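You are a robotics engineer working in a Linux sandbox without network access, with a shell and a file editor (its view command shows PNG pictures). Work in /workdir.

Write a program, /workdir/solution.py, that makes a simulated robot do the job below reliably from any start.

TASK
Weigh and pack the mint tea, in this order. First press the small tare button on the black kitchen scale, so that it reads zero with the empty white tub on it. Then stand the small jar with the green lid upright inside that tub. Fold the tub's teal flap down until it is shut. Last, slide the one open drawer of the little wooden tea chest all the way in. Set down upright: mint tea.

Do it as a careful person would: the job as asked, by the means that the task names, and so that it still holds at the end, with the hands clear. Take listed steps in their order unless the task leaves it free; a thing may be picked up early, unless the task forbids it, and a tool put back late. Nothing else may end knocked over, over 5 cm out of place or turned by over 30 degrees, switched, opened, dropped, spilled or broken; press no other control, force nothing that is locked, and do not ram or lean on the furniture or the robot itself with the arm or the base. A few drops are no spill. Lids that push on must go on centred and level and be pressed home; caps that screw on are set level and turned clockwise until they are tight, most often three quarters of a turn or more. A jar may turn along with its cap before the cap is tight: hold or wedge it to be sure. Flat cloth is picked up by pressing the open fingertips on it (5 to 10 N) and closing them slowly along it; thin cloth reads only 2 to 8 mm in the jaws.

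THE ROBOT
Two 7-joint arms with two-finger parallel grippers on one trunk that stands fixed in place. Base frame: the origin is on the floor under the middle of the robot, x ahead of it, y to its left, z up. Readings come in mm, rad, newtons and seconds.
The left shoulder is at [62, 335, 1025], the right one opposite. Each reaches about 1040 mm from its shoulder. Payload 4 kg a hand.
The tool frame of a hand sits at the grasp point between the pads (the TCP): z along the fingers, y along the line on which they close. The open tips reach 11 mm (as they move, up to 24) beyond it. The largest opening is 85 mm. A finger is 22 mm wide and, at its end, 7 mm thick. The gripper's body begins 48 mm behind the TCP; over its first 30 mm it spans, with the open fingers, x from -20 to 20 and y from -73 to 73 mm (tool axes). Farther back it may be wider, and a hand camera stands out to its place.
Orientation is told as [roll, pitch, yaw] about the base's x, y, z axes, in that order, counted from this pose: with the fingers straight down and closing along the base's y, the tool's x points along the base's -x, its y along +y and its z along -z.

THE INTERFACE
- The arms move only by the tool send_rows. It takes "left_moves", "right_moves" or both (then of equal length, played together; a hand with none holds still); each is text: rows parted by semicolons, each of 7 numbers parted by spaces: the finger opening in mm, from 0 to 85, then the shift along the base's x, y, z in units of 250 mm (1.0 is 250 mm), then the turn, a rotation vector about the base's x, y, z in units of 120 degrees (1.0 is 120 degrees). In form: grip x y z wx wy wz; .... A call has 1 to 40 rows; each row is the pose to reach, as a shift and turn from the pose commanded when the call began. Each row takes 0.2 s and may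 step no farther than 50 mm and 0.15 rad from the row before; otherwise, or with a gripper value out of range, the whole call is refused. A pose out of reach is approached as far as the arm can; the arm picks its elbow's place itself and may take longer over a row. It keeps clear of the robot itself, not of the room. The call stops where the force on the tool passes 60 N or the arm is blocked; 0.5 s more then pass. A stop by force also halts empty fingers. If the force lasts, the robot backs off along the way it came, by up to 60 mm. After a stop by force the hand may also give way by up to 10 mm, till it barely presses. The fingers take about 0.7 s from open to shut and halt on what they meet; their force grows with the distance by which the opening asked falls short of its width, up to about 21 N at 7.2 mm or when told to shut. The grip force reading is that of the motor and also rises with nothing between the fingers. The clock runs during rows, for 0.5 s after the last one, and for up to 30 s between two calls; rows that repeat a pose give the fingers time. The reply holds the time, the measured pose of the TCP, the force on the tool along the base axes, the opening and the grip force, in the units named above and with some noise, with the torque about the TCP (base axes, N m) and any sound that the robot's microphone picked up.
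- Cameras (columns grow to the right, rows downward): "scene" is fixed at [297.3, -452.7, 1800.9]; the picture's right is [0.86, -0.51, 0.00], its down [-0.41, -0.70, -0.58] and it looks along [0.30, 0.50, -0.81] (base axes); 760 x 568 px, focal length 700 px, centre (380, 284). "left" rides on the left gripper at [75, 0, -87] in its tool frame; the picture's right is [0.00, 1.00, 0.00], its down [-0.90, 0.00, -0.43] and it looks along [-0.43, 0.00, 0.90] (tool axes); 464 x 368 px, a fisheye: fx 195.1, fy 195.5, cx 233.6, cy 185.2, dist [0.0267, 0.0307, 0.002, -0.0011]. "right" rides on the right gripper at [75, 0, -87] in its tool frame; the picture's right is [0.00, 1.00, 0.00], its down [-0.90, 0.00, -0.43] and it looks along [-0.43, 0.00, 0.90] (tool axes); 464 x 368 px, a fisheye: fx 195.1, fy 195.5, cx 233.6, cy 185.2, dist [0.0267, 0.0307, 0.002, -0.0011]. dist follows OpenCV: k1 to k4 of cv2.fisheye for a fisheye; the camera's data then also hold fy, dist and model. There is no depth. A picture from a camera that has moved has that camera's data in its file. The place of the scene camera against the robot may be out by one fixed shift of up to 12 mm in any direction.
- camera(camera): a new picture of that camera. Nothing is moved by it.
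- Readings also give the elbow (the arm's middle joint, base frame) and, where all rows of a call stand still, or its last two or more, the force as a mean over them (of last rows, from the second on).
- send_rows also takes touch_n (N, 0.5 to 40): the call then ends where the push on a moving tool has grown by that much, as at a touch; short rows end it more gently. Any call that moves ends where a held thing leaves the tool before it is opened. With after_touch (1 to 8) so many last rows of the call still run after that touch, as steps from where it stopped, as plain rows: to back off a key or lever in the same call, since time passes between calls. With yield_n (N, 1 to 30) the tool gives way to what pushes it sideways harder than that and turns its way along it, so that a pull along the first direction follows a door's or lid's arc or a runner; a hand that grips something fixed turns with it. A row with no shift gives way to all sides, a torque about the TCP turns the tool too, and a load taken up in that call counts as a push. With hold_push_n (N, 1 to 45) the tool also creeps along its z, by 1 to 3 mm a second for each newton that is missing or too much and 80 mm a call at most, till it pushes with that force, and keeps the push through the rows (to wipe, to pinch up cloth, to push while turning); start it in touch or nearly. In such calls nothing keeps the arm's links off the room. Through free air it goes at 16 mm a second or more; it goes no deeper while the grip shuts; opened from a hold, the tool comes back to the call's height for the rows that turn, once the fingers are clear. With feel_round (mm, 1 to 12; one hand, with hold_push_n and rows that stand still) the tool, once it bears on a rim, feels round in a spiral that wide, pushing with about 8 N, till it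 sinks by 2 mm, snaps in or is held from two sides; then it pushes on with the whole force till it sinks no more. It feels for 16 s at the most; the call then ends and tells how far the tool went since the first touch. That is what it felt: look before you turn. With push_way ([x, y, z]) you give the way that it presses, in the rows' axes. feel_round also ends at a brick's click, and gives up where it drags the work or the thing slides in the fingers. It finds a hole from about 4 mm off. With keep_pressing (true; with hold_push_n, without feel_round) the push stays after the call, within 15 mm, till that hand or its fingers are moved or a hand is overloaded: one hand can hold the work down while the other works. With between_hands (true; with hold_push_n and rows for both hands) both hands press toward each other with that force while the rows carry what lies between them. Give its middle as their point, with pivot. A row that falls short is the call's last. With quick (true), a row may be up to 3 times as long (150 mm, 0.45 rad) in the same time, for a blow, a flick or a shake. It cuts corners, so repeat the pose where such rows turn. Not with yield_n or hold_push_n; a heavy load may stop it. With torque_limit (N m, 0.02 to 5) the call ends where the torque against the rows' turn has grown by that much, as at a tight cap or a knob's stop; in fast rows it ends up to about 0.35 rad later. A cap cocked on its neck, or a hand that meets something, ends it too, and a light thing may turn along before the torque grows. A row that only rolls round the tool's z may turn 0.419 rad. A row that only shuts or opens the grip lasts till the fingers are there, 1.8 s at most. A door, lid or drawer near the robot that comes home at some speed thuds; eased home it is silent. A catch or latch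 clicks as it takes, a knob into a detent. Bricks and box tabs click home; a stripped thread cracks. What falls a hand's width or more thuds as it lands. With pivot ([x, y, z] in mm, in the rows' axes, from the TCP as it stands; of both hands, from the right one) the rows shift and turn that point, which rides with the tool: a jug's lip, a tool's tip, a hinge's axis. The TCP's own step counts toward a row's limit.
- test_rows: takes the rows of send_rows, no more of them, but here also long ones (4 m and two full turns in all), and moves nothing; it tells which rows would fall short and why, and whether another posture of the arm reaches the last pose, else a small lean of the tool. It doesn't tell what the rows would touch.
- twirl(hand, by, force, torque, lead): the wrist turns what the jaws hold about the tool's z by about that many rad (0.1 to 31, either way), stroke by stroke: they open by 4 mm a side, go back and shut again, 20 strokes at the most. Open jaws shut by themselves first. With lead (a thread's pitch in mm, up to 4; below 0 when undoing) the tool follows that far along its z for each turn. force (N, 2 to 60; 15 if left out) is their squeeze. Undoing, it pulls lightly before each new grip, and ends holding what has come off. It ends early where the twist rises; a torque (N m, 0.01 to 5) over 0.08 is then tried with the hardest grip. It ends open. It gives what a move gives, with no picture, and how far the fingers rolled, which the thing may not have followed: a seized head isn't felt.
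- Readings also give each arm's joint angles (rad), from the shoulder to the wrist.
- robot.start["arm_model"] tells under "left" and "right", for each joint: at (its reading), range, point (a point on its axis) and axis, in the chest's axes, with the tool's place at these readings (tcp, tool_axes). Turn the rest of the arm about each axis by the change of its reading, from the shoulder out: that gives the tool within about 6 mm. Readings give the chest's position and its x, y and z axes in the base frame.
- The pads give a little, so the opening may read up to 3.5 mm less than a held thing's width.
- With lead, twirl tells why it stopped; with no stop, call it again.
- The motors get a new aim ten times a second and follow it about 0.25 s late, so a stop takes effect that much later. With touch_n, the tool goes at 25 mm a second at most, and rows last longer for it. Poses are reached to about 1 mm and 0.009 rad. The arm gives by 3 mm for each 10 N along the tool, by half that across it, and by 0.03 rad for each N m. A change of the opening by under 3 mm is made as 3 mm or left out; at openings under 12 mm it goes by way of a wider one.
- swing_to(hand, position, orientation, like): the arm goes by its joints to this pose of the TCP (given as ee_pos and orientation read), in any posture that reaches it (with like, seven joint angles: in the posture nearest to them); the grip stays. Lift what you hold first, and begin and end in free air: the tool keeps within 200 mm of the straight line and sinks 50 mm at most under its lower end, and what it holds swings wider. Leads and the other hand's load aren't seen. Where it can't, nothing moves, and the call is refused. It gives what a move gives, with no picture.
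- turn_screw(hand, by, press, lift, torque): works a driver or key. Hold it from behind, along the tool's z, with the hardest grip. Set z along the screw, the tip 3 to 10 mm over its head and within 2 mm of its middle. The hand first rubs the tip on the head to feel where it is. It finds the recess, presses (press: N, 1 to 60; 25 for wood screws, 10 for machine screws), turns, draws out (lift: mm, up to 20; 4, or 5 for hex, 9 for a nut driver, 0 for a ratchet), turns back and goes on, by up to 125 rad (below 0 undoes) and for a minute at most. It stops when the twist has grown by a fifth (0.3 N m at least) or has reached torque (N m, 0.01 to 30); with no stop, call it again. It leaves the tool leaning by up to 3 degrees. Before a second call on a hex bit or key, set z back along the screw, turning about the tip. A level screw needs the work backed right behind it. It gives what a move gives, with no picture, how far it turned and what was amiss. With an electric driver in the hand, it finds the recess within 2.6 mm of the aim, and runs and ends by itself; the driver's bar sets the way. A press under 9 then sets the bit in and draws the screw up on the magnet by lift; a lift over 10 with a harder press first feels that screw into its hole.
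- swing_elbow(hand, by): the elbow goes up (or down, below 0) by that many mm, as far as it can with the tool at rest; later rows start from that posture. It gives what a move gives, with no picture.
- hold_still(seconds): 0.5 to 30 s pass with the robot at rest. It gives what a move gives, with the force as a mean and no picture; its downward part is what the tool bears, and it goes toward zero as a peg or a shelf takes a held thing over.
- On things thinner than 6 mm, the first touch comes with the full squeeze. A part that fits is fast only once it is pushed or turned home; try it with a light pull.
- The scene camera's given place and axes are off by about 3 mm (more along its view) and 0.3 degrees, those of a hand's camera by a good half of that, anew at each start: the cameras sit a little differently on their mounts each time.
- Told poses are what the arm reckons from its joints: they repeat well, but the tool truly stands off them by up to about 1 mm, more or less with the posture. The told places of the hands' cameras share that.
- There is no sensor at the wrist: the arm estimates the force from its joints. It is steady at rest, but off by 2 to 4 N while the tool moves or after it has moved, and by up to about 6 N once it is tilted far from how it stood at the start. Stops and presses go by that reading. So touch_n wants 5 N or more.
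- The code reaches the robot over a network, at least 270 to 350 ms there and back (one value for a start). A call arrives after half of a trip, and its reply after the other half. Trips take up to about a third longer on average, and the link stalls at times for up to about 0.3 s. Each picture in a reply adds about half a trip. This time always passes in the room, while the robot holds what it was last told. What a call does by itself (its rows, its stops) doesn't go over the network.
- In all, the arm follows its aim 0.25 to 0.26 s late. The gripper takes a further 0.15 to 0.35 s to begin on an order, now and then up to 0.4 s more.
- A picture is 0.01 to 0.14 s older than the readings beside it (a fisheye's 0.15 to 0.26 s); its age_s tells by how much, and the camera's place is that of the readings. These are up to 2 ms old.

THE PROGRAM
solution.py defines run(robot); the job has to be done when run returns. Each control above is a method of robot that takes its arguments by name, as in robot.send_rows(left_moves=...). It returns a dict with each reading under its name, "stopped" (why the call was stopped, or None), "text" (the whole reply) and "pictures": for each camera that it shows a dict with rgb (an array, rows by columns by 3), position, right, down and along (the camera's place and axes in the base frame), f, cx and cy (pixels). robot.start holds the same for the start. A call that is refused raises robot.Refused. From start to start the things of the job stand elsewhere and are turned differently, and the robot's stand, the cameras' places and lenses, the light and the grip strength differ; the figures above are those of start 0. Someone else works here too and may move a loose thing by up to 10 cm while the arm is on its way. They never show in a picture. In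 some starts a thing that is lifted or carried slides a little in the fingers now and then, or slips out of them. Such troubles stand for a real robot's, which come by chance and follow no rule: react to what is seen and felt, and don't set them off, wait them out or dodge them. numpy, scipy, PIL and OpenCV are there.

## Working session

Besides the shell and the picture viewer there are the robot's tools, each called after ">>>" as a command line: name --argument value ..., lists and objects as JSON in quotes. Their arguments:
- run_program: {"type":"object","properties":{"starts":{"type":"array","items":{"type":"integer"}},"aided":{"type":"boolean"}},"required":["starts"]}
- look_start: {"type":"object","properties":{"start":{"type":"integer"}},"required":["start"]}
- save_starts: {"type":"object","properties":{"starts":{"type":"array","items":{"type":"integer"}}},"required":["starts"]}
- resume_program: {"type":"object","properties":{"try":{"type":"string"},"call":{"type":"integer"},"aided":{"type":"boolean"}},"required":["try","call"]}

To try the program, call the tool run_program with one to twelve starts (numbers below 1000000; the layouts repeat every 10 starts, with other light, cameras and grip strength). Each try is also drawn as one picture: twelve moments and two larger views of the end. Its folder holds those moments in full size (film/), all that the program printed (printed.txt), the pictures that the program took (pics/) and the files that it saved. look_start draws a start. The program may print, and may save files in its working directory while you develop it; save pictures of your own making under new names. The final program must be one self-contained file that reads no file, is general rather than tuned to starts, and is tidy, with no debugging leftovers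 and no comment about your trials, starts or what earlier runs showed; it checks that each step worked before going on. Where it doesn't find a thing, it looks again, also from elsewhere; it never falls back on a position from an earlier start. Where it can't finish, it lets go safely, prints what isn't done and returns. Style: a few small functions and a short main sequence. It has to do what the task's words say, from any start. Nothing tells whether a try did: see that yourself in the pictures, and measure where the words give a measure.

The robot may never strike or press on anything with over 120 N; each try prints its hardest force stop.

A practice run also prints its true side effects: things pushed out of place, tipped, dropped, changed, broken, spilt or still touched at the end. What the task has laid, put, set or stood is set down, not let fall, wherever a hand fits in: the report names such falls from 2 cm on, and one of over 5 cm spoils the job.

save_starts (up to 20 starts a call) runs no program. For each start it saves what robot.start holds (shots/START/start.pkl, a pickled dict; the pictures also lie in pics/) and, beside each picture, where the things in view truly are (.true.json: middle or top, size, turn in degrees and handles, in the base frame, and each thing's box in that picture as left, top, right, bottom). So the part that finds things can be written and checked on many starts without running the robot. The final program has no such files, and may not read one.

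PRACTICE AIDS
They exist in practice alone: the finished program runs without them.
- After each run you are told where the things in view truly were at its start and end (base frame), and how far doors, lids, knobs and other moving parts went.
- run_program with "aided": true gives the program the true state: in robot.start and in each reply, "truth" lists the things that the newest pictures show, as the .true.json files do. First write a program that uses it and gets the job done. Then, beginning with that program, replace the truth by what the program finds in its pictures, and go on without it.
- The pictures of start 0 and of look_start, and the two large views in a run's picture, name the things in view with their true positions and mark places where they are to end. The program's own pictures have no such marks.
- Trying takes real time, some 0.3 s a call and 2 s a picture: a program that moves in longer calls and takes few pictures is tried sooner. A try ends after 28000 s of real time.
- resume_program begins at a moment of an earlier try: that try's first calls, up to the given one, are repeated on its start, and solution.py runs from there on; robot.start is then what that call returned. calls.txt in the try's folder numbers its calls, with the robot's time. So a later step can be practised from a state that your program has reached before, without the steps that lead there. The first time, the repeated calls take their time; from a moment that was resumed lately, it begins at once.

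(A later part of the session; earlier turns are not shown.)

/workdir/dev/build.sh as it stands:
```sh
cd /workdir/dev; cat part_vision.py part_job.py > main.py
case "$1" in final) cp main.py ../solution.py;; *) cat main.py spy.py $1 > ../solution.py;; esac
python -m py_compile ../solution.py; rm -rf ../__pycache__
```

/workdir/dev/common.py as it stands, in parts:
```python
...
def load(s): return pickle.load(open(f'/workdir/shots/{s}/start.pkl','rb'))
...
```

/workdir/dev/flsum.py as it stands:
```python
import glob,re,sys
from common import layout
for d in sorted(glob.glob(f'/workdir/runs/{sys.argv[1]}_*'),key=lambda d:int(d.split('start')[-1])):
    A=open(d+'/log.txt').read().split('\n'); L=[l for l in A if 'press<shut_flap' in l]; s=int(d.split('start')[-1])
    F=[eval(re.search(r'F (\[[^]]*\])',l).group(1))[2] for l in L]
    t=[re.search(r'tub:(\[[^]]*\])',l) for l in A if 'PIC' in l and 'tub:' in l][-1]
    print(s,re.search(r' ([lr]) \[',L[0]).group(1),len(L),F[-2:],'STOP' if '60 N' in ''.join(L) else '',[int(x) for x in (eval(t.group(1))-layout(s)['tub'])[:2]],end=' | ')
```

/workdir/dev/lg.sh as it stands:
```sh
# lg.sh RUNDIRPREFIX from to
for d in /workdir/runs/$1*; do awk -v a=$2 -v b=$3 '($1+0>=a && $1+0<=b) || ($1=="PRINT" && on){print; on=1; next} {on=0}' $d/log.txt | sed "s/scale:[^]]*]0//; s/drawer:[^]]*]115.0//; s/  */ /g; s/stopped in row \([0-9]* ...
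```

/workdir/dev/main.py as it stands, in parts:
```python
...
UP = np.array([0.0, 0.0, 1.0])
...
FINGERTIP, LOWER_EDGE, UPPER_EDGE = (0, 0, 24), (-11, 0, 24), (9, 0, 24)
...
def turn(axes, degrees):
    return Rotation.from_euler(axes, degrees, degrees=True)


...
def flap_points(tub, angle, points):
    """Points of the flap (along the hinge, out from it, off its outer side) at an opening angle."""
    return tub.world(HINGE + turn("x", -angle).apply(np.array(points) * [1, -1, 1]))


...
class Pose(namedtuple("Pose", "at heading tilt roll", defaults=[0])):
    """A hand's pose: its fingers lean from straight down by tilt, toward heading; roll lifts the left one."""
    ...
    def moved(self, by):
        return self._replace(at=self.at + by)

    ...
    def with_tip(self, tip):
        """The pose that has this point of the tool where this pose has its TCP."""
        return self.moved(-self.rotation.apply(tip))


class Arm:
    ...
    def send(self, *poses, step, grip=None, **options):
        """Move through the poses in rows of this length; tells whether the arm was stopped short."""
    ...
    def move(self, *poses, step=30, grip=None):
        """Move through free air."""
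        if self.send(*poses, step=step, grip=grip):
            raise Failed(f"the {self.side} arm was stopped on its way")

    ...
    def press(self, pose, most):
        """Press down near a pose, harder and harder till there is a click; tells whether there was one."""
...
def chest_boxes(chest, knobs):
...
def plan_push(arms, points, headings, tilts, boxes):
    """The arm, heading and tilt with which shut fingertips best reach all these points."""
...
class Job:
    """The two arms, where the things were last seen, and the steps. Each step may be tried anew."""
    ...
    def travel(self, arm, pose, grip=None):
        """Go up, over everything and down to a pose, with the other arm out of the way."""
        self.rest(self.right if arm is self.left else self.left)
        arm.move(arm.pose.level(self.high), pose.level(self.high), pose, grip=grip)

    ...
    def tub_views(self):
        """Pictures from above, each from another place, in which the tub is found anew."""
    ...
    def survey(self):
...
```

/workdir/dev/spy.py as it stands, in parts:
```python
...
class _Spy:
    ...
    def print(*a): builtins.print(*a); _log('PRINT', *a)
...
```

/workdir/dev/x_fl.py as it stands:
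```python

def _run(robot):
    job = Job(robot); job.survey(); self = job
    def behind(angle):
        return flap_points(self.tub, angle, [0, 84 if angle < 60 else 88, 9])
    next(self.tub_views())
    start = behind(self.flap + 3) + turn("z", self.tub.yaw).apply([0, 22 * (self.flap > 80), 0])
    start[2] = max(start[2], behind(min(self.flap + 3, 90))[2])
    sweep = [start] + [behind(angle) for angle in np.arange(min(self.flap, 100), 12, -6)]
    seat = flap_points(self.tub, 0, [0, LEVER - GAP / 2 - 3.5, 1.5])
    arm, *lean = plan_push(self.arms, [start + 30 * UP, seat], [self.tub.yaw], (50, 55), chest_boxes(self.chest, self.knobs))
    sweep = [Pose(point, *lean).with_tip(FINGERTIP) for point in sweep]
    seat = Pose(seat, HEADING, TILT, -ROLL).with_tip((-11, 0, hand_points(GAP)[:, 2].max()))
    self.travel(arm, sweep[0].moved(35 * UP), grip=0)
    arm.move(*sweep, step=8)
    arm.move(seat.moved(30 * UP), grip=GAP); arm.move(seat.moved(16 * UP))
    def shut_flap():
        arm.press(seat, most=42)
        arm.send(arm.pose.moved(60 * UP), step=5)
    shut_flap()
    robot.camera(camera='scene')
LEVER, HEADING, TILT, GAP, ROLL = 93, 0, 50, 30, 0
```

>>> run_program --starts '[21,29,34,102]' --aided true

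```text
start 21: the program ran to its end; ended at 75 s after 30 calls; force stops 0; side effects: none; picture: runs/031_start21/film.png
truly, at the start (base frame, mm): kitchen scale tare button middle [594.0, -127.0, 959.0], slid to -0.0 (shut 0.0, open 2.0); mint tea jar middle [766.0, 144.0, 966.0], turned 147.0 degrees; dummy keeper tub top [698.0, -72.0, 961.0], turned 0.0 degrees; dummy keeper lid middle [698.0, -14.0, 1071.0], turned to 105.0 degrees (shut 0.0, open 105.0); mint tea drawer middle [846.0, 50.0, 972.0], slid to 115.0 (shut 0.0, open 115.0)
truly, at the end (base frame, mm): kitchen scale tare button middle [594.0, -127.0, 959.0], slid to -0.0 (shut 0.0, open 2.0); mint tea jar middle [766.0, 144.0, 966.0], turned 147.0 degrees; dummy keeper tub top [700.0, -71.0, 961.0], turned -1.0 degrees; dummy keeper lid middle [699.0, -77.0, 1021.0], turned to -0.0 degrees (shut 0.0, open 105.0); mint tea drawer middle [846.0, 50.0, 972.0], slid to 115.0 (shut 0.0, open 115.0); dummy keeper tub middle [700.0, -71.0, 988.0], turned -1.0 degrees; kitchen scale middle [680.0, -72.0, 949.0], turned -90.0 degrees; used tea mug middle [900.0, -209.0, 986.0], turned -90.0 degrees; berry tea jar middle [950.0, -52.0, 1062.0], turned -85.0 degrees; berry tea drawer middle [961.0, -52.0, 1055.0], slid to 0.0 (shut 0.0, open 115.0); camomile tea jar middle [950.0, -52.0, 979.0], turned -88.0 degrees; camomile tea drawer middle [961.0, -52.0, 972.0], slid to 0.0 (shut 0.0, open 115.0); fennel tea jar middle [950.0, 50.0, 1062.0], turned -105.0 degrees; fennel tea drawer middle [961.0, 50.0, 1055.0], slid to 0.0 (shut 0.0, open 115.0); used beaker middle [900.0, -342.0, 985.0], turned -90.0 degrees; pine tea chest middle [990.0, 50.0, 1027.0], turned -90.0 degrees
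truly, parts that move: kitchen scale tare button slides from 0 (shut) to 2 (open) mm: -0 at the start, -0 to -0 on the way, -0 at the end; dummy keeper lid turns from 0 (shut) to 105 (open) degrees: 105 at the start, -0 to 105 on the way, -0 at the end; mint tea drawer slides from 0 (shut) to 115 (open) mm: 115 at the start, 115 to 115 on the way, 115 at the end; baby jar carousel turns from 0 (shut) to 360 (open) degrees: -0 at the start, -0 to -0 on the way, -0 at the end; berry tea drawer slides from 0 (shut) to 115 (open) mm: 0 at the start, 0 to 0 on the way, 0 at the end; fennel tea drawer slides from 0 (shut) to 115 (open) mm: 0 at the start, 0 to 0 on the way, 0 at the end; camomile tea drawer slides from 0 (shut) to 115 (open) mm: 0 at the start, 0 to 0 on the way, 0 at the end; alarm battery flap turns from 0 (shut) to 150 (open) degrees: 0 at the start, 0 to 0 on the way, 0 at the end

start 29: the program ran to its end; ended at 65 s after 27 calls; force stops 0; side effects: none; picture: runs/031_start29/film.png
truly, at the start (base frame, mm): kitchen scale tare button middle [644.0, -162.0, 959.0], slid to -0.0 (shut 0.0, open 2.0); mint tea jar middle [561.0, 119.0, 966.0], turned 89.0 degrees; dummy keeper tub top [748.0, -107.0, 961.0], turned 0.0 degrees; dummy keeper lid middle [748.0, -49.0, 1071.0], turned to 105.0 degrees (shut 0.0, open 105.0); mint tea drawer middle [896.0, 50.0, 972.0], slid to 115.0 (shut 0.0, open 115.0)
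truly, at the end (base frame, mm): kitchen scale tare button middle [644.0, -162.0, 959.0], slid to -0.0 (shut 0.0, open 2.0); mint tea jar middle [561.0, 119.0, 966.0], turned 89.0 degrees; dummy keeper tub top [748.0, -107.0, 961.0], turned 0.0 degrees; dummy keeper lid middle [748.0, -113.0, 1021.0], turned to -0.0 degrees (shut 0.0, open 105.0); mint tea drawer middle [896.0, 50.0, 972.0], slid to 115.0 (shut 0.0, open 115.0); dummy keeper tub middle [748.0, -107.0, 988.0], turned 0.0 degrees; kitchen scale middle [730.0, -107.0, 949.0], turned -90.0 degrees; used tea mug middle [950.0, -244.0, 986.0], turned -90.0 degrees; berry tea jar middle [1000.0, -52.0, 1062.0], turned -85.0 degrees; berry tea drawer middle [1011.0, -52.0, 1055.0], slid to 0.0 (shut 0.0, open 115.0); camomile tea jar middle [1000.0, -52.0, 979.0], turned -88.0 degrees; camomile tea drawer middle [1011.0, -52.0, 972.0], slid to 0.0 (shut 0.0, open 115.0); fennel tea jar middle [1000.0, 50.0, 1062.0], turned -105.0 degrees; fennel tea drawer middle [1011.0, 50.0, 1055.0], slid to 0.0 (shut 0.0, open 115.0); berry tea jar middle [1062.0, -52.0, 1062.0], turned -99.0 degrees; used beaker middle [950.0, -377.0, 985.0], turned -90.0 degrees
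truly, parts that move: kitchen scale tare button slides from 0 (shut) to 2 (open) mm: -0 at the start, -0 to -0 on the way, -0 at the end; dummy keeper lid turns from 0 (shut) to 105 (open) degrees: 105 at the start, -0 to 105 on the way, -0 at the end; mint tea drawer slides from 0 (shut) to 115 (open) mm: 115 at the start, 115 to 115 on the way, 115 at the end; baby jar carousel turns from 0 (shut) to 360 (open) degrees: -0 at the start, -0 to -0 on the way, -0 at the end; berry tea drawer slides from 0 (shut) to 115 (open) mm: 0 at the start, 0 to 0 on the way, 0 at the end; fennel tea drawer slides from 0 (shut) to 115 (open) mm: 0 at the start, 0 to 0 on the way, 0 at the end; camomile tea drawer slides from 0 (shut) to 115 (open) mm: 0 at the start, 0 to 0 on the way, 0 at the end; alarm battery flap turns from 0 (shut) to 150 (open) degrees: 0 at the start, 0 to 0 on the way, 0 at the end

start 34: the program ran to its end; ended at 68 s after 28 calls; force stops 0; side effects: cotton tub was pushed out of place; picture: runs/031_start34/film.png
truly, at the start (base frame, mm): kitchen scale tare button middle [594.0, -225.0, 959.0], slid to -0.0 (shut 0.0, open 2.0); mint tea jar middle [767.0, 48.0, 966.0], turned 138.0 degrees; dummy keeper tub top [698.0, -170.0, 961.0], turned 0.0 degrees; dummy keeper lid middle [698.0, -112.0, 1071.0], turned to 105.0 degrees (shut 0.0, open 105.0); mint tea drawer middle [846.0, 100.0, 972.0], slid to 115.0 (shut 0.0, open 115.0)
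truly, at the end (base frame, mm): kitchen scale tare button middle [594.0, -225.0, 959.0], slid to -0.0 (shut 0.0, open 2.0); mint tea jar middle [759.0, 61.0, 966.0], turned 99.0 degrees; dummy keeper tub top [698.0, -18.0, 943.0], turned -77.0 degrees; dummy keeper lid middle [692.0, -19.0, 1003.0], turned to -0.0 degrees (shut 0.0, open 105.0); mint tea drawer middle [847.0, 100.0, 972.0], slid to 113.8 (shut 0.0, open 115.0); kitchen scale middle [680.0, -170.0, 949.0], turned -90.0 degrees; dummy keeper tub middle [698.0, -18.0, 970.0], turned -77.0 degrees; used tea mug middle [900.0, -307.0, 986.0], turned -90.0 degrees; berry tea jar middle [950.0, -2.0, 1062.0], turned -85.0 degrees; used beaker middle [900.0, -440.0, 985.0], turned -90.0 degrees; berry tea drawer middle [961.0, -2.0, 1055.0], slid to -0.0 (shut 0.0, open 115.0); camomile tea jar middle [950.0, -2.0, 979.0], turned -88.0 degrees; camomile tea drawer middle [961.0, -2.0, 972.0], slid to -0.0 (shut 0.0, open 115.0); alarm battery flap middle [1044.0, -160.0, 1220.0], turned to 0.0 degrees (shut 0.0, open 150.0); fennel tea jar middle [950.0, 100.0, 1062.0], turned -105.0 degrees; fennel tea drawer middle [961.0, 100.0, 1055.0], slid to 0.0 (shut 0.0, open 115.0)
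truly, parts that move: kitchen scale tare button slides from 0 (shut) to 2 (open) mm: -0 at the start, -0 to -0 on the way, -0 at the end; dummy keeper lid turns from 0 (shut) to 105 (open) degrees: 105 at the start, 0 to 105 on the way, -0 at the end; mint tea drawer slides from 0 (shut) to 115 (open) mm: 115 at the start, 113.8 to 115 on the way, 113.8 at the end; baby jar carousel turns from 0 (shut) to 360 (open) degrees: -0 at the start, -0 to -0 on the way, -0 at the end; alarm battery flap turns from 0 (shut) to 150 (open) degrees: 0 at the start, 0 to 0 on the way, 0 at the end; berry tea drawer slides from 0 (shut) to 115 (open) mm: 0 at the start, 0 to 0 on the way, -0 at the end; fennel tea drawer slides from 0 (shut) to 115 (open) mm: 0 at the start, 0 to 0 on the way, 0 at the end; camomile tea drawer slides from 0 (shut) to 115 (open) mm: 0 at the start, 0 to 0 on the way, -0 at the end

start 102: the program ran to its end; ended at 73 s after 30 calls; force stops 1, the hardest at 60 N; side effects: none; picture: runs/031_start102/film.png
truly, at the start (base frame, mm): kitchen scale tare button middle [644.0, -9.0, 959.0], slid to -0.0 (shut 0.0, open 2.0); mint tea jar middle [571.0, 374.0, 966.0], turned 58.0 degrees; dummy keeper lid middle [748.0, 104.0, 1071.0], turned to 105.0 degrees (shut 0.0, open 105.0); mint tea drawer middle [896.0, 150.0, 972.0], slid to 115.0 (shut 0.0, open 115.0)
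truly, at the end (base frame, mm): kitchen scale tare button middle [644.0, -9.0, 959.0], slid to -0.0 (shut 0.0, open 2.0); mint tea jar middle [571.0, 374.0, 966.0], turned 58.0 degrees; dummy keeper tub top [772.0, 40.0, 961.0], turned 7.0 degrees; dummy keeper lid middle [773.0, 34.0, 1021.0], turned to -0.0 degrees (shut 0.0, open 105.0); mint tea drawer middle [896.0, 150.0, 972.0], slid to 115.0 (shut 0.0, open 115.0); dummy keeper tub middle [772.0, 40.0, 988.0], turned 7.0 degrees; kitchen scale middle [730.0, 46.0, 949.0], turned -90.0 degrees; used tea mug middle [950.0, -91.0, 986.0], turned -90.0 degrees; berry tea jar middle [1000.0, 48.0, 1062.0], turned -85.0 degrees; berry tea drawer middle [1011.0, 48.0, 1055.0], slid to 0.0 (shut 0.0, open 115.0); camomile tea jar middle [1000.0, 48.0, 979.0], turned -88.0 degrees; fennel tea jar middle [1000.0, 150.0, 1062.0], turned -105.0 degrees; camomile tea drawer middle [1011.0, 48.0, 972.0], slid to 0.0 (shut 0.0, open 115.0); fennel tea drawer middle [1011.0, 150.0, 1055.0], slid to 0.0 (shut 0.0, open 115.0); used beaker middle [950.0, -224.0, 985.0], turned -90.0 degrees; pine tea chest middle [1040.0, 150.0, 1027.0], turned -90.0 degrees
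truly, parts that move: kitchen scale tare button slides from 0 (shut) to 2 (open) mm: -0 at the start, -0 to -0 on the way, -0 at the end; dummy keeper lid turns from 0 (shut) to 105 (open) degrees: 105 at the start, -0 to 105 on the way, -0 at the end; mint tea drawer slides from 0 (shut) to 115 (open) mm: 115 at the start, 115 to 115 on the way, 115 at the end; baby jar carousel turns from 0 (shut) to 360 (open) degrees: -0 at the start, -0 to -0 on the way, -0 at the end; berry tea drawer slides from 0 (shut) to 115 (open) mm: 0 at the start, 0 to 0 on the way, 0 at the end; fennel tea drawer slides from 0 (shut) to 115 (open) mm: 0 at the start, 0 to 0 on the way, 0 at the end; camomile tea drawer slides from 0 (shut) to 115 (open) mm: 0 at the start, 0 to 0 on the way, 0 at the end; rooibos tea drawer slides from 0 (shut) to 115 (open) mm: 0 at the start, 0 to 0 on the way, 0 at the end
```

```bash
cd /workdir/dev; python flsum.py 031; echo; bash lg.sh 031_start102 17 50 150 | cut -d' ' -f1,5-
```

```text
21 l 11 [19.1, 18.8]  [2, 1] | 29 r 9 [12.7, 13.5]  [0, 0] | 34 r 10 [16.1, 5.1]  [0, 152] | 102 l 11 [18.9, 4.8] STOP [24, -6] | 
17 [736.9,16.9,1062.2] h0 t50 F [-0.1,-0.4,2.1] M -0.07 g 30.1 q [0.8,0.6,0.2,1.3,0.6,0.6,-1.0]
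18 [736.3,16.2,1051.1] h1 t50 F [-0.8,1.6,4.7] M -0.23 g 30.1 ["touch10] q [0.8,0.6,0.3,1.3,0.6,0.5,-1.1]
19 [736.2,16.7,1050.9] h0 t50 F [-0.3,0.9,6.0] M -0.14 g 30.1 q [0.8,0.6,0.3,1.3,0.6,0.5,-1.1]
20 [736.2,16.8,1050.5] h0 t51 F [-0.4,0.9,7.7] M -0.16 g 30.1 q [0.8,0.6,0.3,1.3,0.6,0.5,-1.1]
21 [736.2,16.7,1050.1] h1 t51 F [-0.9,0.7,9.5] M -0.19 g 30.1 q [0.8,0.6,0.3,1.3,0.6,0.5,-1.1]
22 [736.1,16.8,1049.9] h1 t51 F [-1.1,0.6,10.7] M -0.24 g 30.1 q [0.8,0.6,0.3,1.3,0.6,0.5,-1.1]
23 [736.1,16.5,1049.6] h1 t51 F [-1.6,1.2,12.3] M -0.31 g 30.1 q [0.8,0.6,0.3,1.3,0.6,0.5,-1.1]
24 [736.1,16.6,1049.4] h1 t51 F [-1.8,1.3,14.2] M -0.31 g 30.1 q [0.8,0.6,0.3,1.4,0.6,0.5,-1.1]
25 [736.2,16.6,1049.2] h1 t51 F [-2.4,1.7,16.1] M -0.31 g 30.1 q [0.8,0.6,0.3,1.4,0.6,0.5,-1.1]
26 [736.3,16.4,1049.1] h1 t51 F [-2.9,2.6,18.0] M -0.25 g 30.4 q [0.8,0.6,0.3,1.4,0.6,0.5,-1.1]
27 [736.4,16.6,1048.9] h1 t51 F [-3.0,2.1,18.9] M -0.23 g 30.4 q [0.8,0.6,0.3,1.4,0.7,0.5,-1.1]
28 [735.8,15.0,1047.3] h1 t51 F [-0.9,-0.1,4.8] M -0.14 g 30.1 ['heard: click','stopped in row 2 (left hand): f passed its
29 [735.5,15.6,1106.7] h1 t50 F [-0.7,0.8,0.5] M -0.29 g 30.1 q [0.7,0.6,0.2,1.2,0.6,0.7,-0.9]
30 _run jar:[571,374,966]0 lid:[773,34,1021]-0.0 tub:[772,40,988]0
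```

```bash
cd /workdir/dev; bash lg.sh 031_start34 15 50 260 | cut -d' ' -f1,2,5-; python -c "
import json;print(json.dumps([t for t in json.load(open('/workdir/shots/0/pics/000_scene.true.json'))['things'] if 'dummy' in t['name']]))"
```

```text
15 48.8 [687.5,-201.4,1076.8] h-0 t50 F [1.9,0.6,1.8] M 0.05 g 30.1 q [0.3,0.3,0.0,1.7,0.8,0.3,-1.0]
16 50.0 [687.8,-200.1,1062.1] h0 t50 F [3.0,-0.6,-0.6] M 0.2 g 30.1 q [0.4,0.3,0.1,1.8,0.9,0.3,-1.1]
17 52.6 [688.3,-200.2,1051.0] h0 t50 F [0.7,0.7,3.2] M 0.05 g 30.1 ["touch9] q [0.4,0.4,0.1,1.8,0.9,0.3,-1.1]
18 54.1 [688.4,-200.7,1050.7] h0 t50 F [0.7,-1.0,4.3] M 0.09 g 30.1 q [0.4,0.4,0.1,1.8,0.9,0.2,-1.1]
19 55.4 [688.3,-201.0,1050.1] h0 t50 F [-0.2,-0.3,5.7] M 0.02 g 30.1 q [0.4,0.4,0.1,1.8,0.9,0.2,-1.1]
20 56.6 [688.4,-200.8,1049.7] h0 t50 F [-0.8,-0.3,7.9] M -0.04 g 30.1 q [0.4,0.4,0.1,1.8,0.9,0.2,-1.1]
21 57.8 [688.6,-201.3,1049.4] h0 t51 F [-1.3,-1.4,7.4] M -0.01 g 30.1 q [0.4,0.4,0.1,1.8,0.9,0.2,-1.1]
22 59.0 [688.6,-200.8,1049.1] h0 t51 F [-1.7,-1.2,9.5] M -0.16 g 30.4 q [0.4,0.4,0.2,1.8,1.0,0.2,-1.2]
23 60.2 [689.0,-200.7,1048.9] h0 t51 F [-1.8,-1.2,12.0] M -0.18 g 30.4 q [0.5,0.4,0.2,1.8,1.0,0.2,-1.2]
24 61.4 [689.0,-200.9,1048.8] h0 t51 F [-0.4,0.3,12.9] M -0.27 g 30.4 q [0.5,0.4,0.2,1.8,1.0,0.2,-1.2]
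25 62.6 [689.1,-200.6,1048.5] h0 t51 F [-0.4,0.5,16.1] M -0.33 g 30.4 q [0.5,0.4,0.2,1.8,1.0,0.2,-1.2]
26 63.9 [688.5,-199.9,1038.9] h0 t51 F [0.5,-1.0,5.1] M 0.14 g 30.1 ['heard: click'] q [0.5,0.4,0.2,1.8,1.0,0.2,-1.2]
27 67.0 [687.9,-201.0,1092.9] h0 t50 F [2.1,0.0,0.7] M 0.07 g 30.1 q [0.3,0.3,-0.0,1.7,0.8,0.4,-0.9]
28 PIC _run jar:[759,61,966]0 lid:[692,-19,1003]-0.0 drawer:[847,100,972]113.8 tub:[698,-18,970]0
[{"name": "dummy keeper tub", "top": [593.0, -180.0, 961.0], "size": [96.0, 70.0], "yaw": 0.0}, {"name": "dummy keeper lid", "centre": [593.0, -122.0, 1071.0], "handles": [[593.0, -110.0, 1115.0]], "moves": "turns", "axis": [-1.0, 0.0, 0.0], "pivot": [593.0, -135.0, 1021.0], "now": 105.0, "shut_open": [0.0, 105.0], "box": [412, 294, 496, 391]}, {"name": "dummy keeper tub", "centre": [593.0, -180.0, 988.0], "size": [110.0, 85.0, 60.0], "yaw": 0.0, "tilt": 0, "foot_top_z": [958.0, 1018.0], "box": [424, 358, 532, 465]}]
```

```bash
cd /workdir/dev; sed -i 's/^LEVER, HEADING.*/LEVER, HEADING, TILT, GAP, ROLL = 87.5, 0, 72, 0, 0/' x_fl.py; bash build.sh x_fl.py; python -c "
from common import *
print(load(0)['arm_model']['right']['range'])"
```

```text
[[-3.05433, 3.05433], [-2.19911, 2.19911], [-3.05433, 3.05433], [0.03491, 2.53073], [-3.05433, 3.05433], [-2.04204, 2.04204], [-3.05433, 3.05433]]
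```

>>> run_program --starts '[21,29,34,102]' --aided true

```text
start 21: the program ran to its end; ended at 74 s after 29 calls; force stops 0; side effects: cotton tub tipped; cotton tub was pushed out of place; picture: runs/032_start21/film.png
truly, at the start (base frame, mm): kitchen scale tare button middle [594.0, -127.0, 959.0], slid to -0.0 (shut 0.0, open 2.0); mint tea jar middle [766.0, 144.0, 966.0], turned 147.0 degrees; dummy keeper tub top [698.0, -72.0, 961.0], turned 0.0 degrees; dummy keeper lid middle [698.0, -14.0, 1071.0], turned to 105.0 degrees (shut 0.0, open 105.0); mint tea drawer middle [846.0, 50.0, 972.0], slid to 115.0 (shut 0.0, open 115.0)
truly, at the end (base frame, mm): kitchen scale tare button middle [594.0, -127.0, 959.0], slid to -0.0 (shut 0.0, open 2.0); mint tea jar middle [766.0, 144.0, 966.0], turned 147.0 degrees; dummy keeper tub top [686.0, -41.0, 1000.0], turned 177.0 degrees; dummy keeper lid middle [690.0, 19.0, 994.0], turned to 0.0 degrees (shut 0.0, open 105.0); mint tea drawer middle [853.0, 50.0, 972.0], slid to 107.6 (shut 0.0, open 115.0); dummy keeper tub middle [688.0, -14.0, 1000.0], turned 177.0 degrees; kitchen scale middle [680.0, -72.0, 949.0], turned -90.0 degrees; used tea mug middle [900.0, -209.0, 986.0], turned -90.0 degrees; berry tea jar middle [950.0, -52.0, 1062.0], turned -85.0 degrees; berry tea drawer middle [961.0, -52.0, 1055.0], slid to -0.0 (shut 0.0, open 115.0); camomile tea jar middle [950.0, -52.0, 979.0], turned -88.0 degrees; camomile tea drawer middle [961.0, -52.0, 972.0], slid to 0.0 (shut 0.0, open 115.0); fennel tea jar middle [950.0, 50.0, 1062.0], turned -105.0 degrees; fennel tea drawer middle [961.0, 50.0, 1055.0], slid to 0.0 (shut 0.0, open 115.0); used beaker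 middle [900.0, -342.0, 985.0], turned -90.0 degrees; pine tea chest middle [990.0, 50.0, 1027.0], turned -90.0 degrees
truly, parts that move: kitchen scale tare button slides from 0 (shut) to 2 (open) mm: -0 at the start, -0 to -0 on the way, -0 at the end; dummy keeper lid turns from 0 (shut) to 105 (open) degrees: 105 at the start, 0 to 105 on the way, 0 at the end; mint tea drawer slides from 0 (shut) to 115 (open) mm: 115 at the start, 107.6 to 115 on the way, 107.6 at the end; baby jar carousel turns from 0 (shut) to 360 (open) degrees: -0 at the start, -0 to -0 on the way, -0 at the end; berry tea drawer slides from 0 (shut) to 115 (open) mm: 0 at the start, 0 to 0 on the way, -0 at the end; fennel tea drawer slides from 0 (shut) to 115 (open) mm: 0 at the start, 0 to 0 on the way, 0 at the end; camomile tea drawer slides from 0 (shut) to 115 (open) mm: 0 at the start, 0 to 0 on the way, 0 at the end; alarm battery flap turns from 0 (shut) to 150 (open) degrees: 0 at the start, 0 to 0 on the way, 0 at the end

start 29: the program ran to its end; ended at 64 s after 26 calls; force stops 1, the hardest at 64 N; side effects: none; picture: runs/032_start29/film.png
truly, at the start (base frame, mm): kitchen scale tare button middle [644.0, -162.0, 959.0], slid to -0.0 (shut 0.0, open 2.0); mint tea jar middle [561.0, 119.0, 966.0], turned 89.0 degrees; dummy keeper tub top [748.0, -107.0, 961.0], turned 0.0 degrees; dummy keeper lid middle [748.0, -49.0, 1071.0], turned to 105.0 degrees (shut 0.0, open 105.0); mint tea drawer middle [896.0, 50.0, 972.0], slid to 115.0 (shut 0.0, open 115.0)
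truly, at the end (base frame, mm): kitchen scale tare button middle [644.0, -162.0, 959.0], slid to -0.0 (shut 0.0, open 2.0); mint tea jar middle [561.0, 119.0, 966.0], turned 89.0 degrees; dummy keeper tub top [785.0, -80.0, 961.0], turned 8.0 degrees; dummy keeper lid middle [786.0, -86.0, 1021.0], turned to -0.0 degrees (shut 0.0, open 105.0); mint tea drawer middle [896.0, 50.0, 972.0], slid to 115.0 (shut 0.0, open 115.0); dummy keeper tub middle [785.0, -80.0, 988.0], turned 8.0 degrees; kitchen scale middle [730.0, -107.0, 949.0], turned -90.0 degrees; used tea mug middle [950.0, -244.0, 986.0], turned -90.0 degrees; berry tea jar middle [1000.0, -52.0, 1062.0], turned -85.0 degrees; berry tea drawer middle [1011.0, -52.0, 1055.0], slid to 0.0 (shut 0.0, open 115.0); camomile tea drawer middle [1011.0, -52.0, 972.0], slid to 0.0 (shut 0.0, open 115.0); fennel tea jar middle [1000.0, 50.0, 1062.0], turned -105.0 degrees; used beaker middle [950.0, -377.0, 985.0], turned -90.0 degrees; fennel tea drawer middle [1011.0, 50.0, 1055.0], slid to 0.0 (shut 0.0, open 115.0); alarm battery flap middle [1094.0, -210.0, 1220.0], turned to 0.0 degrees (shut 0.0, open 150.0); pine tea chest middle [1040.0, 50.0, 1027.0], turned -90.0 degrees
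truly, parts that move: kitchen scale tare button slides from 0 (shut) to 2 (open) mm: -0 at the start, -0 to -0 on the way, -0 at the end; dummy keeper lid turns from 0 (shut) to 105 (open) degrees: 105 at the start, -0 to 105 on the way, -0 at the end; mint tea drawer slides from 0 (shut) to 115 (open) mm: 115 at the start, 115 to 115 on the way, 115 at the end; baby jar carousel turns from 0 (shut) to 360 (open) degrees: -0 at the start, -0 to -0 on the way, -0 at the end; berry tea drawer slides from 0 (shut) to 115 (open) mm: 0 at the start, 0 to 0 on the way, 0 at the end; fennel tea drawer slides from 0 (shut) to 115 (open) mm: 0 at the start, 0 to 0 on the way, 0 at the end; camomile tea drawer slides from 0 (shut) to 115 (open) mm: 0 at the start, 0 to 0 on the way, 0 at the end; alarm battery flap turns from 0 (shut) to 150 (open) degrees: 0 at the start, 0 to 0 on the way, 0 at the end

start 34: the program ran to its end; ended at 66 s after 26 calls; force stops 1, the hardest at 60 N; side effects: cotton tub was pushed out of place; picture: runs/032_start34/film.png
truly, at the start (base frame, mm): kitchen scale tare button middle [594.0, -225.0, 959.0], slid to -0.0 (shut 0.0, open 2.0); mint tea jar middle [767.0, 48.0, 966.0], turned 138.0 degrees; dummy keeper tub top [698.0, -170.0, 961.0], turned 0.0 degrees; dummy keeper lid middle [698.0, -112.0, 1071.0], turned to 105.0 degrees (shut 0.0, open 105.0); mint tea drawer middle [846.0, 100.0, 972.0], slid to 115.0 (shut 0.0, open 115.0)
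truly, at the end (base frame, mm): kitchen scale tare button middle [594.0, -225.0, 959.0], slid to -0.0 (shut 0.0, open 2.0); mint tea jar middle [767.0, 48.0, 966.0], turned 138.0 degrees; dummy keeper tub top [755.0, -48.0, 952.0], turned 0.0 degrees; dummy keeper lid middle [755.0, -40.0, 1013.0], turned to -0.0 degrees (shut 0.0, open 105.0); mint tea drawer middle [846.0, 100.0, 972.0], slid to 115.0 (shut 0.0, open 115.0); kitchen scale middle [680.0, -170.0, 949.0], turned -90.0 degrees; dummy keeper tub middle [755.0, -42.0, 979.0], turned 0.0 degrees; used tea mug middle [900.0, -307.0, 986.0], turned -90.0 degrees; used beaker middle [900.0, -440.0, 985.0], turned -90.0 degrees; berry tea jar middle [950.0, -2.0, 1062.0], turned -85.0 degrees; berry tea drawer middle [961.0, -2.0, 1055.0], slid to 0.0 (shut 0.0, open 115.0); camomile tea jar middle [950.0, -2.0, 979.0], turned -88.0 degrees; alarm battery flap middle [1044.0, -160.0, 1220.0], turned to 0.0 degrees (shut 0.0, open 150.0); camomile tea drawer middle [961.0, -2.0, 972.0], slid to 0.0 (shut 0.0, open 115.0); alarm test button middle [1046.0, -192.0, 1278.0], slid to -0.0 (shut 0.0, open 3.0); fennel tea jar middle [950.0, 100.0, 1062.0], turned -105.0 degrees
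truly, parts that move: kitchen scale tare button slides from 0 (shut) to 2 (open) mm: -0 at the start, -0 to -0 on the way, -0 at the end; dummy keeper lid turns from 0 (shut) to 105 (open) degrees: 105 at the start, -0 to 105 on the way, -0 at the end; mint tea drawer slides from 0 (shut) to 115 (open) mm: 115 at the start, 115 to 115 on the way, 115 at the end; baby jar carousel turns from 0 (shut) to 360 (open) degrees: -0 at the start, -0 to -0 on the way, -0 at the end; alarm battery flap turns from 0 (shut) to 150 (open) degrees: 0 at the start, 0 to 0 on the way, 0 at the end; berry tea drawer slides from 0 (shut) to 115 (open) mm: 0 at the start, 0 to 0 on the way, 0 at the end; fennel tea drawer slides from 0 (shut) to 115 (open) mm: 0 at the start, 0 to 0 on the way, 0 at the end; camomile tea drawer slides from 0 (shut) to 115 (open) mm: 0 at the start, 0 to 0 on the way, 0 at the end

start 102: the program ran to its end; ended at 70 s after 28 calls; force stops 0; side effects: none; picture: runs/032_start102/film.png
truly, at the start (base frame, mm): kitchen scale tare button middle [644.0, -9.0, 959.0], slid to -0.0 (shut 0.0, open 2.0); mint tea jar middle [571.0, 374.0, 966.0], turned 58.0 degrees; dummy keeper lid middle [748.0, 104.0, 1071.0], turned to 105.0 degrees (shut 0.0, open 105.0); mint tea drawer middle [896.0, 150.0, 972.0], slid to 115.0 (shut 0.0, open 115.0)
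truly, at the end (base frame, mm): kitchen scale tare button middle [644.0, -9.0, 959.0], slid to -0.0 (shut 0.0, open 2.0); mint tea jar middle [571.0, 374.0, 966.0], turned 58.0 degrees; dummy keeper tub top [749.0, 50.0, 961.0], turned -1.0 degrees; dummy keeper lid middle [749.0, 44.0, 1021.0], turned to -0.0 degrees (shut 0.0, open 105.0); mint tea drawer middle [896.0, 150.0, 972.0], slid to 115.0 (shut 0.0, open 115.0); dummy keeper tub middle [749.0, 50.0, 988.0], turned -1.0 degrees; kitchen scale middle [730.0, 46.0, 949.0], turned -90.0 degrees; used tea mug middle [950.0, -91.0, 986.0], turned -90.0 degrees; berry tea jar middle [1000.0, 48.0, 1062.0], turned -85.0 degrees; berry tea drawer middle [1011.0, 48.0, 1055.0], slid to 0.0 (shut 0.0, open 115.0); camomile tea jar middle [1000.0, 48.0, 979.0], turned -88.0 degrees; fennel tea jar middle [1000.0, 150.0, 1062.0], turned -105.0 degrees; camomile tea drawer middle [1011.0, 48.0, 972.0], slid to 0.0 (shut 0.0, open 115.0); fennel tea drawer middle [1011.0, 150.0, 1055.0], slid to 0.0 (shut 0.0, open 115.0); used beaker middle [950.0, -224.0, 985.0], turned -90.0 degrees; pine tea chest middle [1040.0, 150.0, 1027.0], turned -90.0 degrees
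truly, parts that move: kitchen scale tare button slides from 0 (shut) to 2 (open) mm: -0 at the start, -0 to -0 on the way, -0 at the end; dummy keeper lid turns from 0 (shut) to 105 (open) degrees: 105 at the start, -0 to 105 on the way, -0 at the end; mint tea drawer slides from 0 (shut) to 115 (open) mm: 115 at the start, 115 to 115 on the way, 115 at the end; baby jar carousel turns from 0 (shut) to 360 (open) degrees: -0 at the start, -0 to -0 on the way, -0 at the end; berry tea drawer slides from 0 (shut) to 115 (open) mm: 0 at the start, 0 to 0 on the way, 0 at the end; fennel tea drawer slides from 0 (shut) to 115 (open) mm: 0 at the start, 0 to 0 on the way, 0 at the end; camomile tea drawer slides from 0 (shut) to 115 (open) mm: 0 at the start, 0 to 0 on the way, 0 at the end; rooibos tea drawer slides from 0 (shut) to 115 (open) mm: 0 at the start, 0 to 0 on the way, 0 at the end
```

```bash
cd /workdir/dev; python flsum.py 032; echo; bash lg.sh 032_start34 14 50 150 | cut -d' ' -f1,2,5-
```

```text
21 l 10 [18.5, -2.6]  [-10, 58] | 29 r 8 [14.8, -2.6]  [37, 27] | 34 r 8 [18.2, 0.4] STOP [57, 128] | 102 l 9 [19.2, 18.0]  [1, 4] | 
14 46.9 [680.4,-204.1,1069.8] h-0 t50 F [1.4,0.9,1.3] M 0.09 g 0.0 q [0.3,0.3,0.0,1.8,0.9,0.3,-1.0]
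15 50.0 [678.9,-210.9,1072.2] h0 t72 F [1.8,0.7,0.1] M 0.09 g 0.0 q [1.2,0.6,1.2,2.1,0.2,-0.5,-0.8]
16 51.0 [679.1,-210.1,1056.7] h-0 t72 F [2.0,-0.7,1.9] M 0.07 g 0.0 q [1.2,0.7,1.2,2.1,0.2,-0.6,-0.8]
17 53.8 [680.1,-209.8,1045.2] h-0 t72 F [-1.1,0.9,3.4] M 0.12 g 0.0 ["touch10] q [1.1,0.7,1.2,2.2,0.2,-0.6,-0.8]
18 55.0 [679.8,-209.6,1044.9] h0 t72 F [2.3,2.6,6.0] M 0.06 g 0.0 q [1.1,0.7,1.2,2.2,0.2,-0.6,-0.8]
19 56.2 [679.5,-209.5,1044.4] h0 t72 F [1.5,2.3,9.0] M 0.07 g 0.0 q [1.1,0.7,1.2,2.2,0.2,-0.6,-0.8]
20 57.4 [679.7,-209.5,1044.0] h0 t73 F [1.2,2.3,11.5] M 0.03 g 0.0 q [1.1,0.7,1.2,2.2,0.2,-0.6,-0.8]
21 58.6 [679.8,-209.6,1044.0] h0 t73 F [-0.1,2.9,12.5] M 0.03 g 0.0 q [1.1,0.7,1.2,2.2,0.2,-0.6,-0.8]
22 59.8 [679.8,-209.7,1043.6] h-0 t73 F [-0.9,3.6,14.9] M 0.07 g 0.0 q [1.1,0.7,1.2,2.2,0.2,-0.6,-0.8]
23 61.0 [680.0,-209.7,1043.1] h-0 t73 F [-1.4,3.2,18.2] M 0.03 g 0.0 q [1.1,0.7,1.2,2.2,0.2,-0.7,-0.8]
24 62.6 [675.4,-223.5,1069.7] h6 t81 F [1.1,0.1,0.4] M 0.11 g 0.0 ['heard: click','stopped in row 2 (right hand): f passed its 
25 65.8 [674.7,-223.7,1129.2] h6 t81 F [0.4,0.5,1.4] M 0.15 g 0.0 q [1.3,0.6,1.3,2.2,0.1,-0.6,-0.7]
26 PIC _run jar:[767,48,966]0 lid:[755,-40,1013]-0.0 tub:[755,-42,979]13
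```

```bash
cd /workdir/dev; cat > x_fl.py <<'E'

def _run(robot):
    job = Job(robot); job.survey(); self = job
    def behind(angle):
        return flap_points(self.tub, angle, [0, 84 if angle < 60 else 88, 9])
    next(self.tub_views())
    start = behind(self.flap + 3) + turn("z", self.tub.yaw).apply([0, 22 * (self.flap > 80), 0])
    start[2] = max(start[2], behind(min(self.flap + 3, 90))[2])
    sweep = [start] + [behind(angle) for angle in np.arange(min(self.flap, 100), 12, -6)]
    seat = flap_points(self.tub, 0, [0, LEVER, 1.5])
    arm, *lean = plan_push(self.arms, [start + 30 * UP, seat], [self.tub.yaw], (50, 55), chest_boxes(self.chest, self.knobs))
    sweep = [Pose(point, *lean).with_tip(FINGERTIP) for point in sweep]
    self.travel(arm, sweep[0].moved(35 * UP), grip=0)
    arm.move(*sweep, step=8)
    arm, *lean = plan_push(self.arms, [seat + 20 * UP], (0, 15, -15, 30, -30), TILTS, chest_boxes(self.chest, self.knobs))
    seat = Pose(seat, *lean).with_tip((-11, 0, 24))
    self.travel(arm, seat.moved(16 * UP), grip=0)
    def shut_flap():
        arm.press(seat, most=42)
        arm.send(arm.pose.moved(30 * UP), step=5)
    shut_flap()
    robot.camera(camera='scene')
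LEVER, TILTS = 85, range(5, 55, 3)
E
bash build.sh x_fl.py; sed -i "s/print(s,re.search/print(s,re.search(r'h-?\\\\d+ t\\\\d+',L[0]).group(0),re.search/" flsum.py
```

```text
(no output)
```

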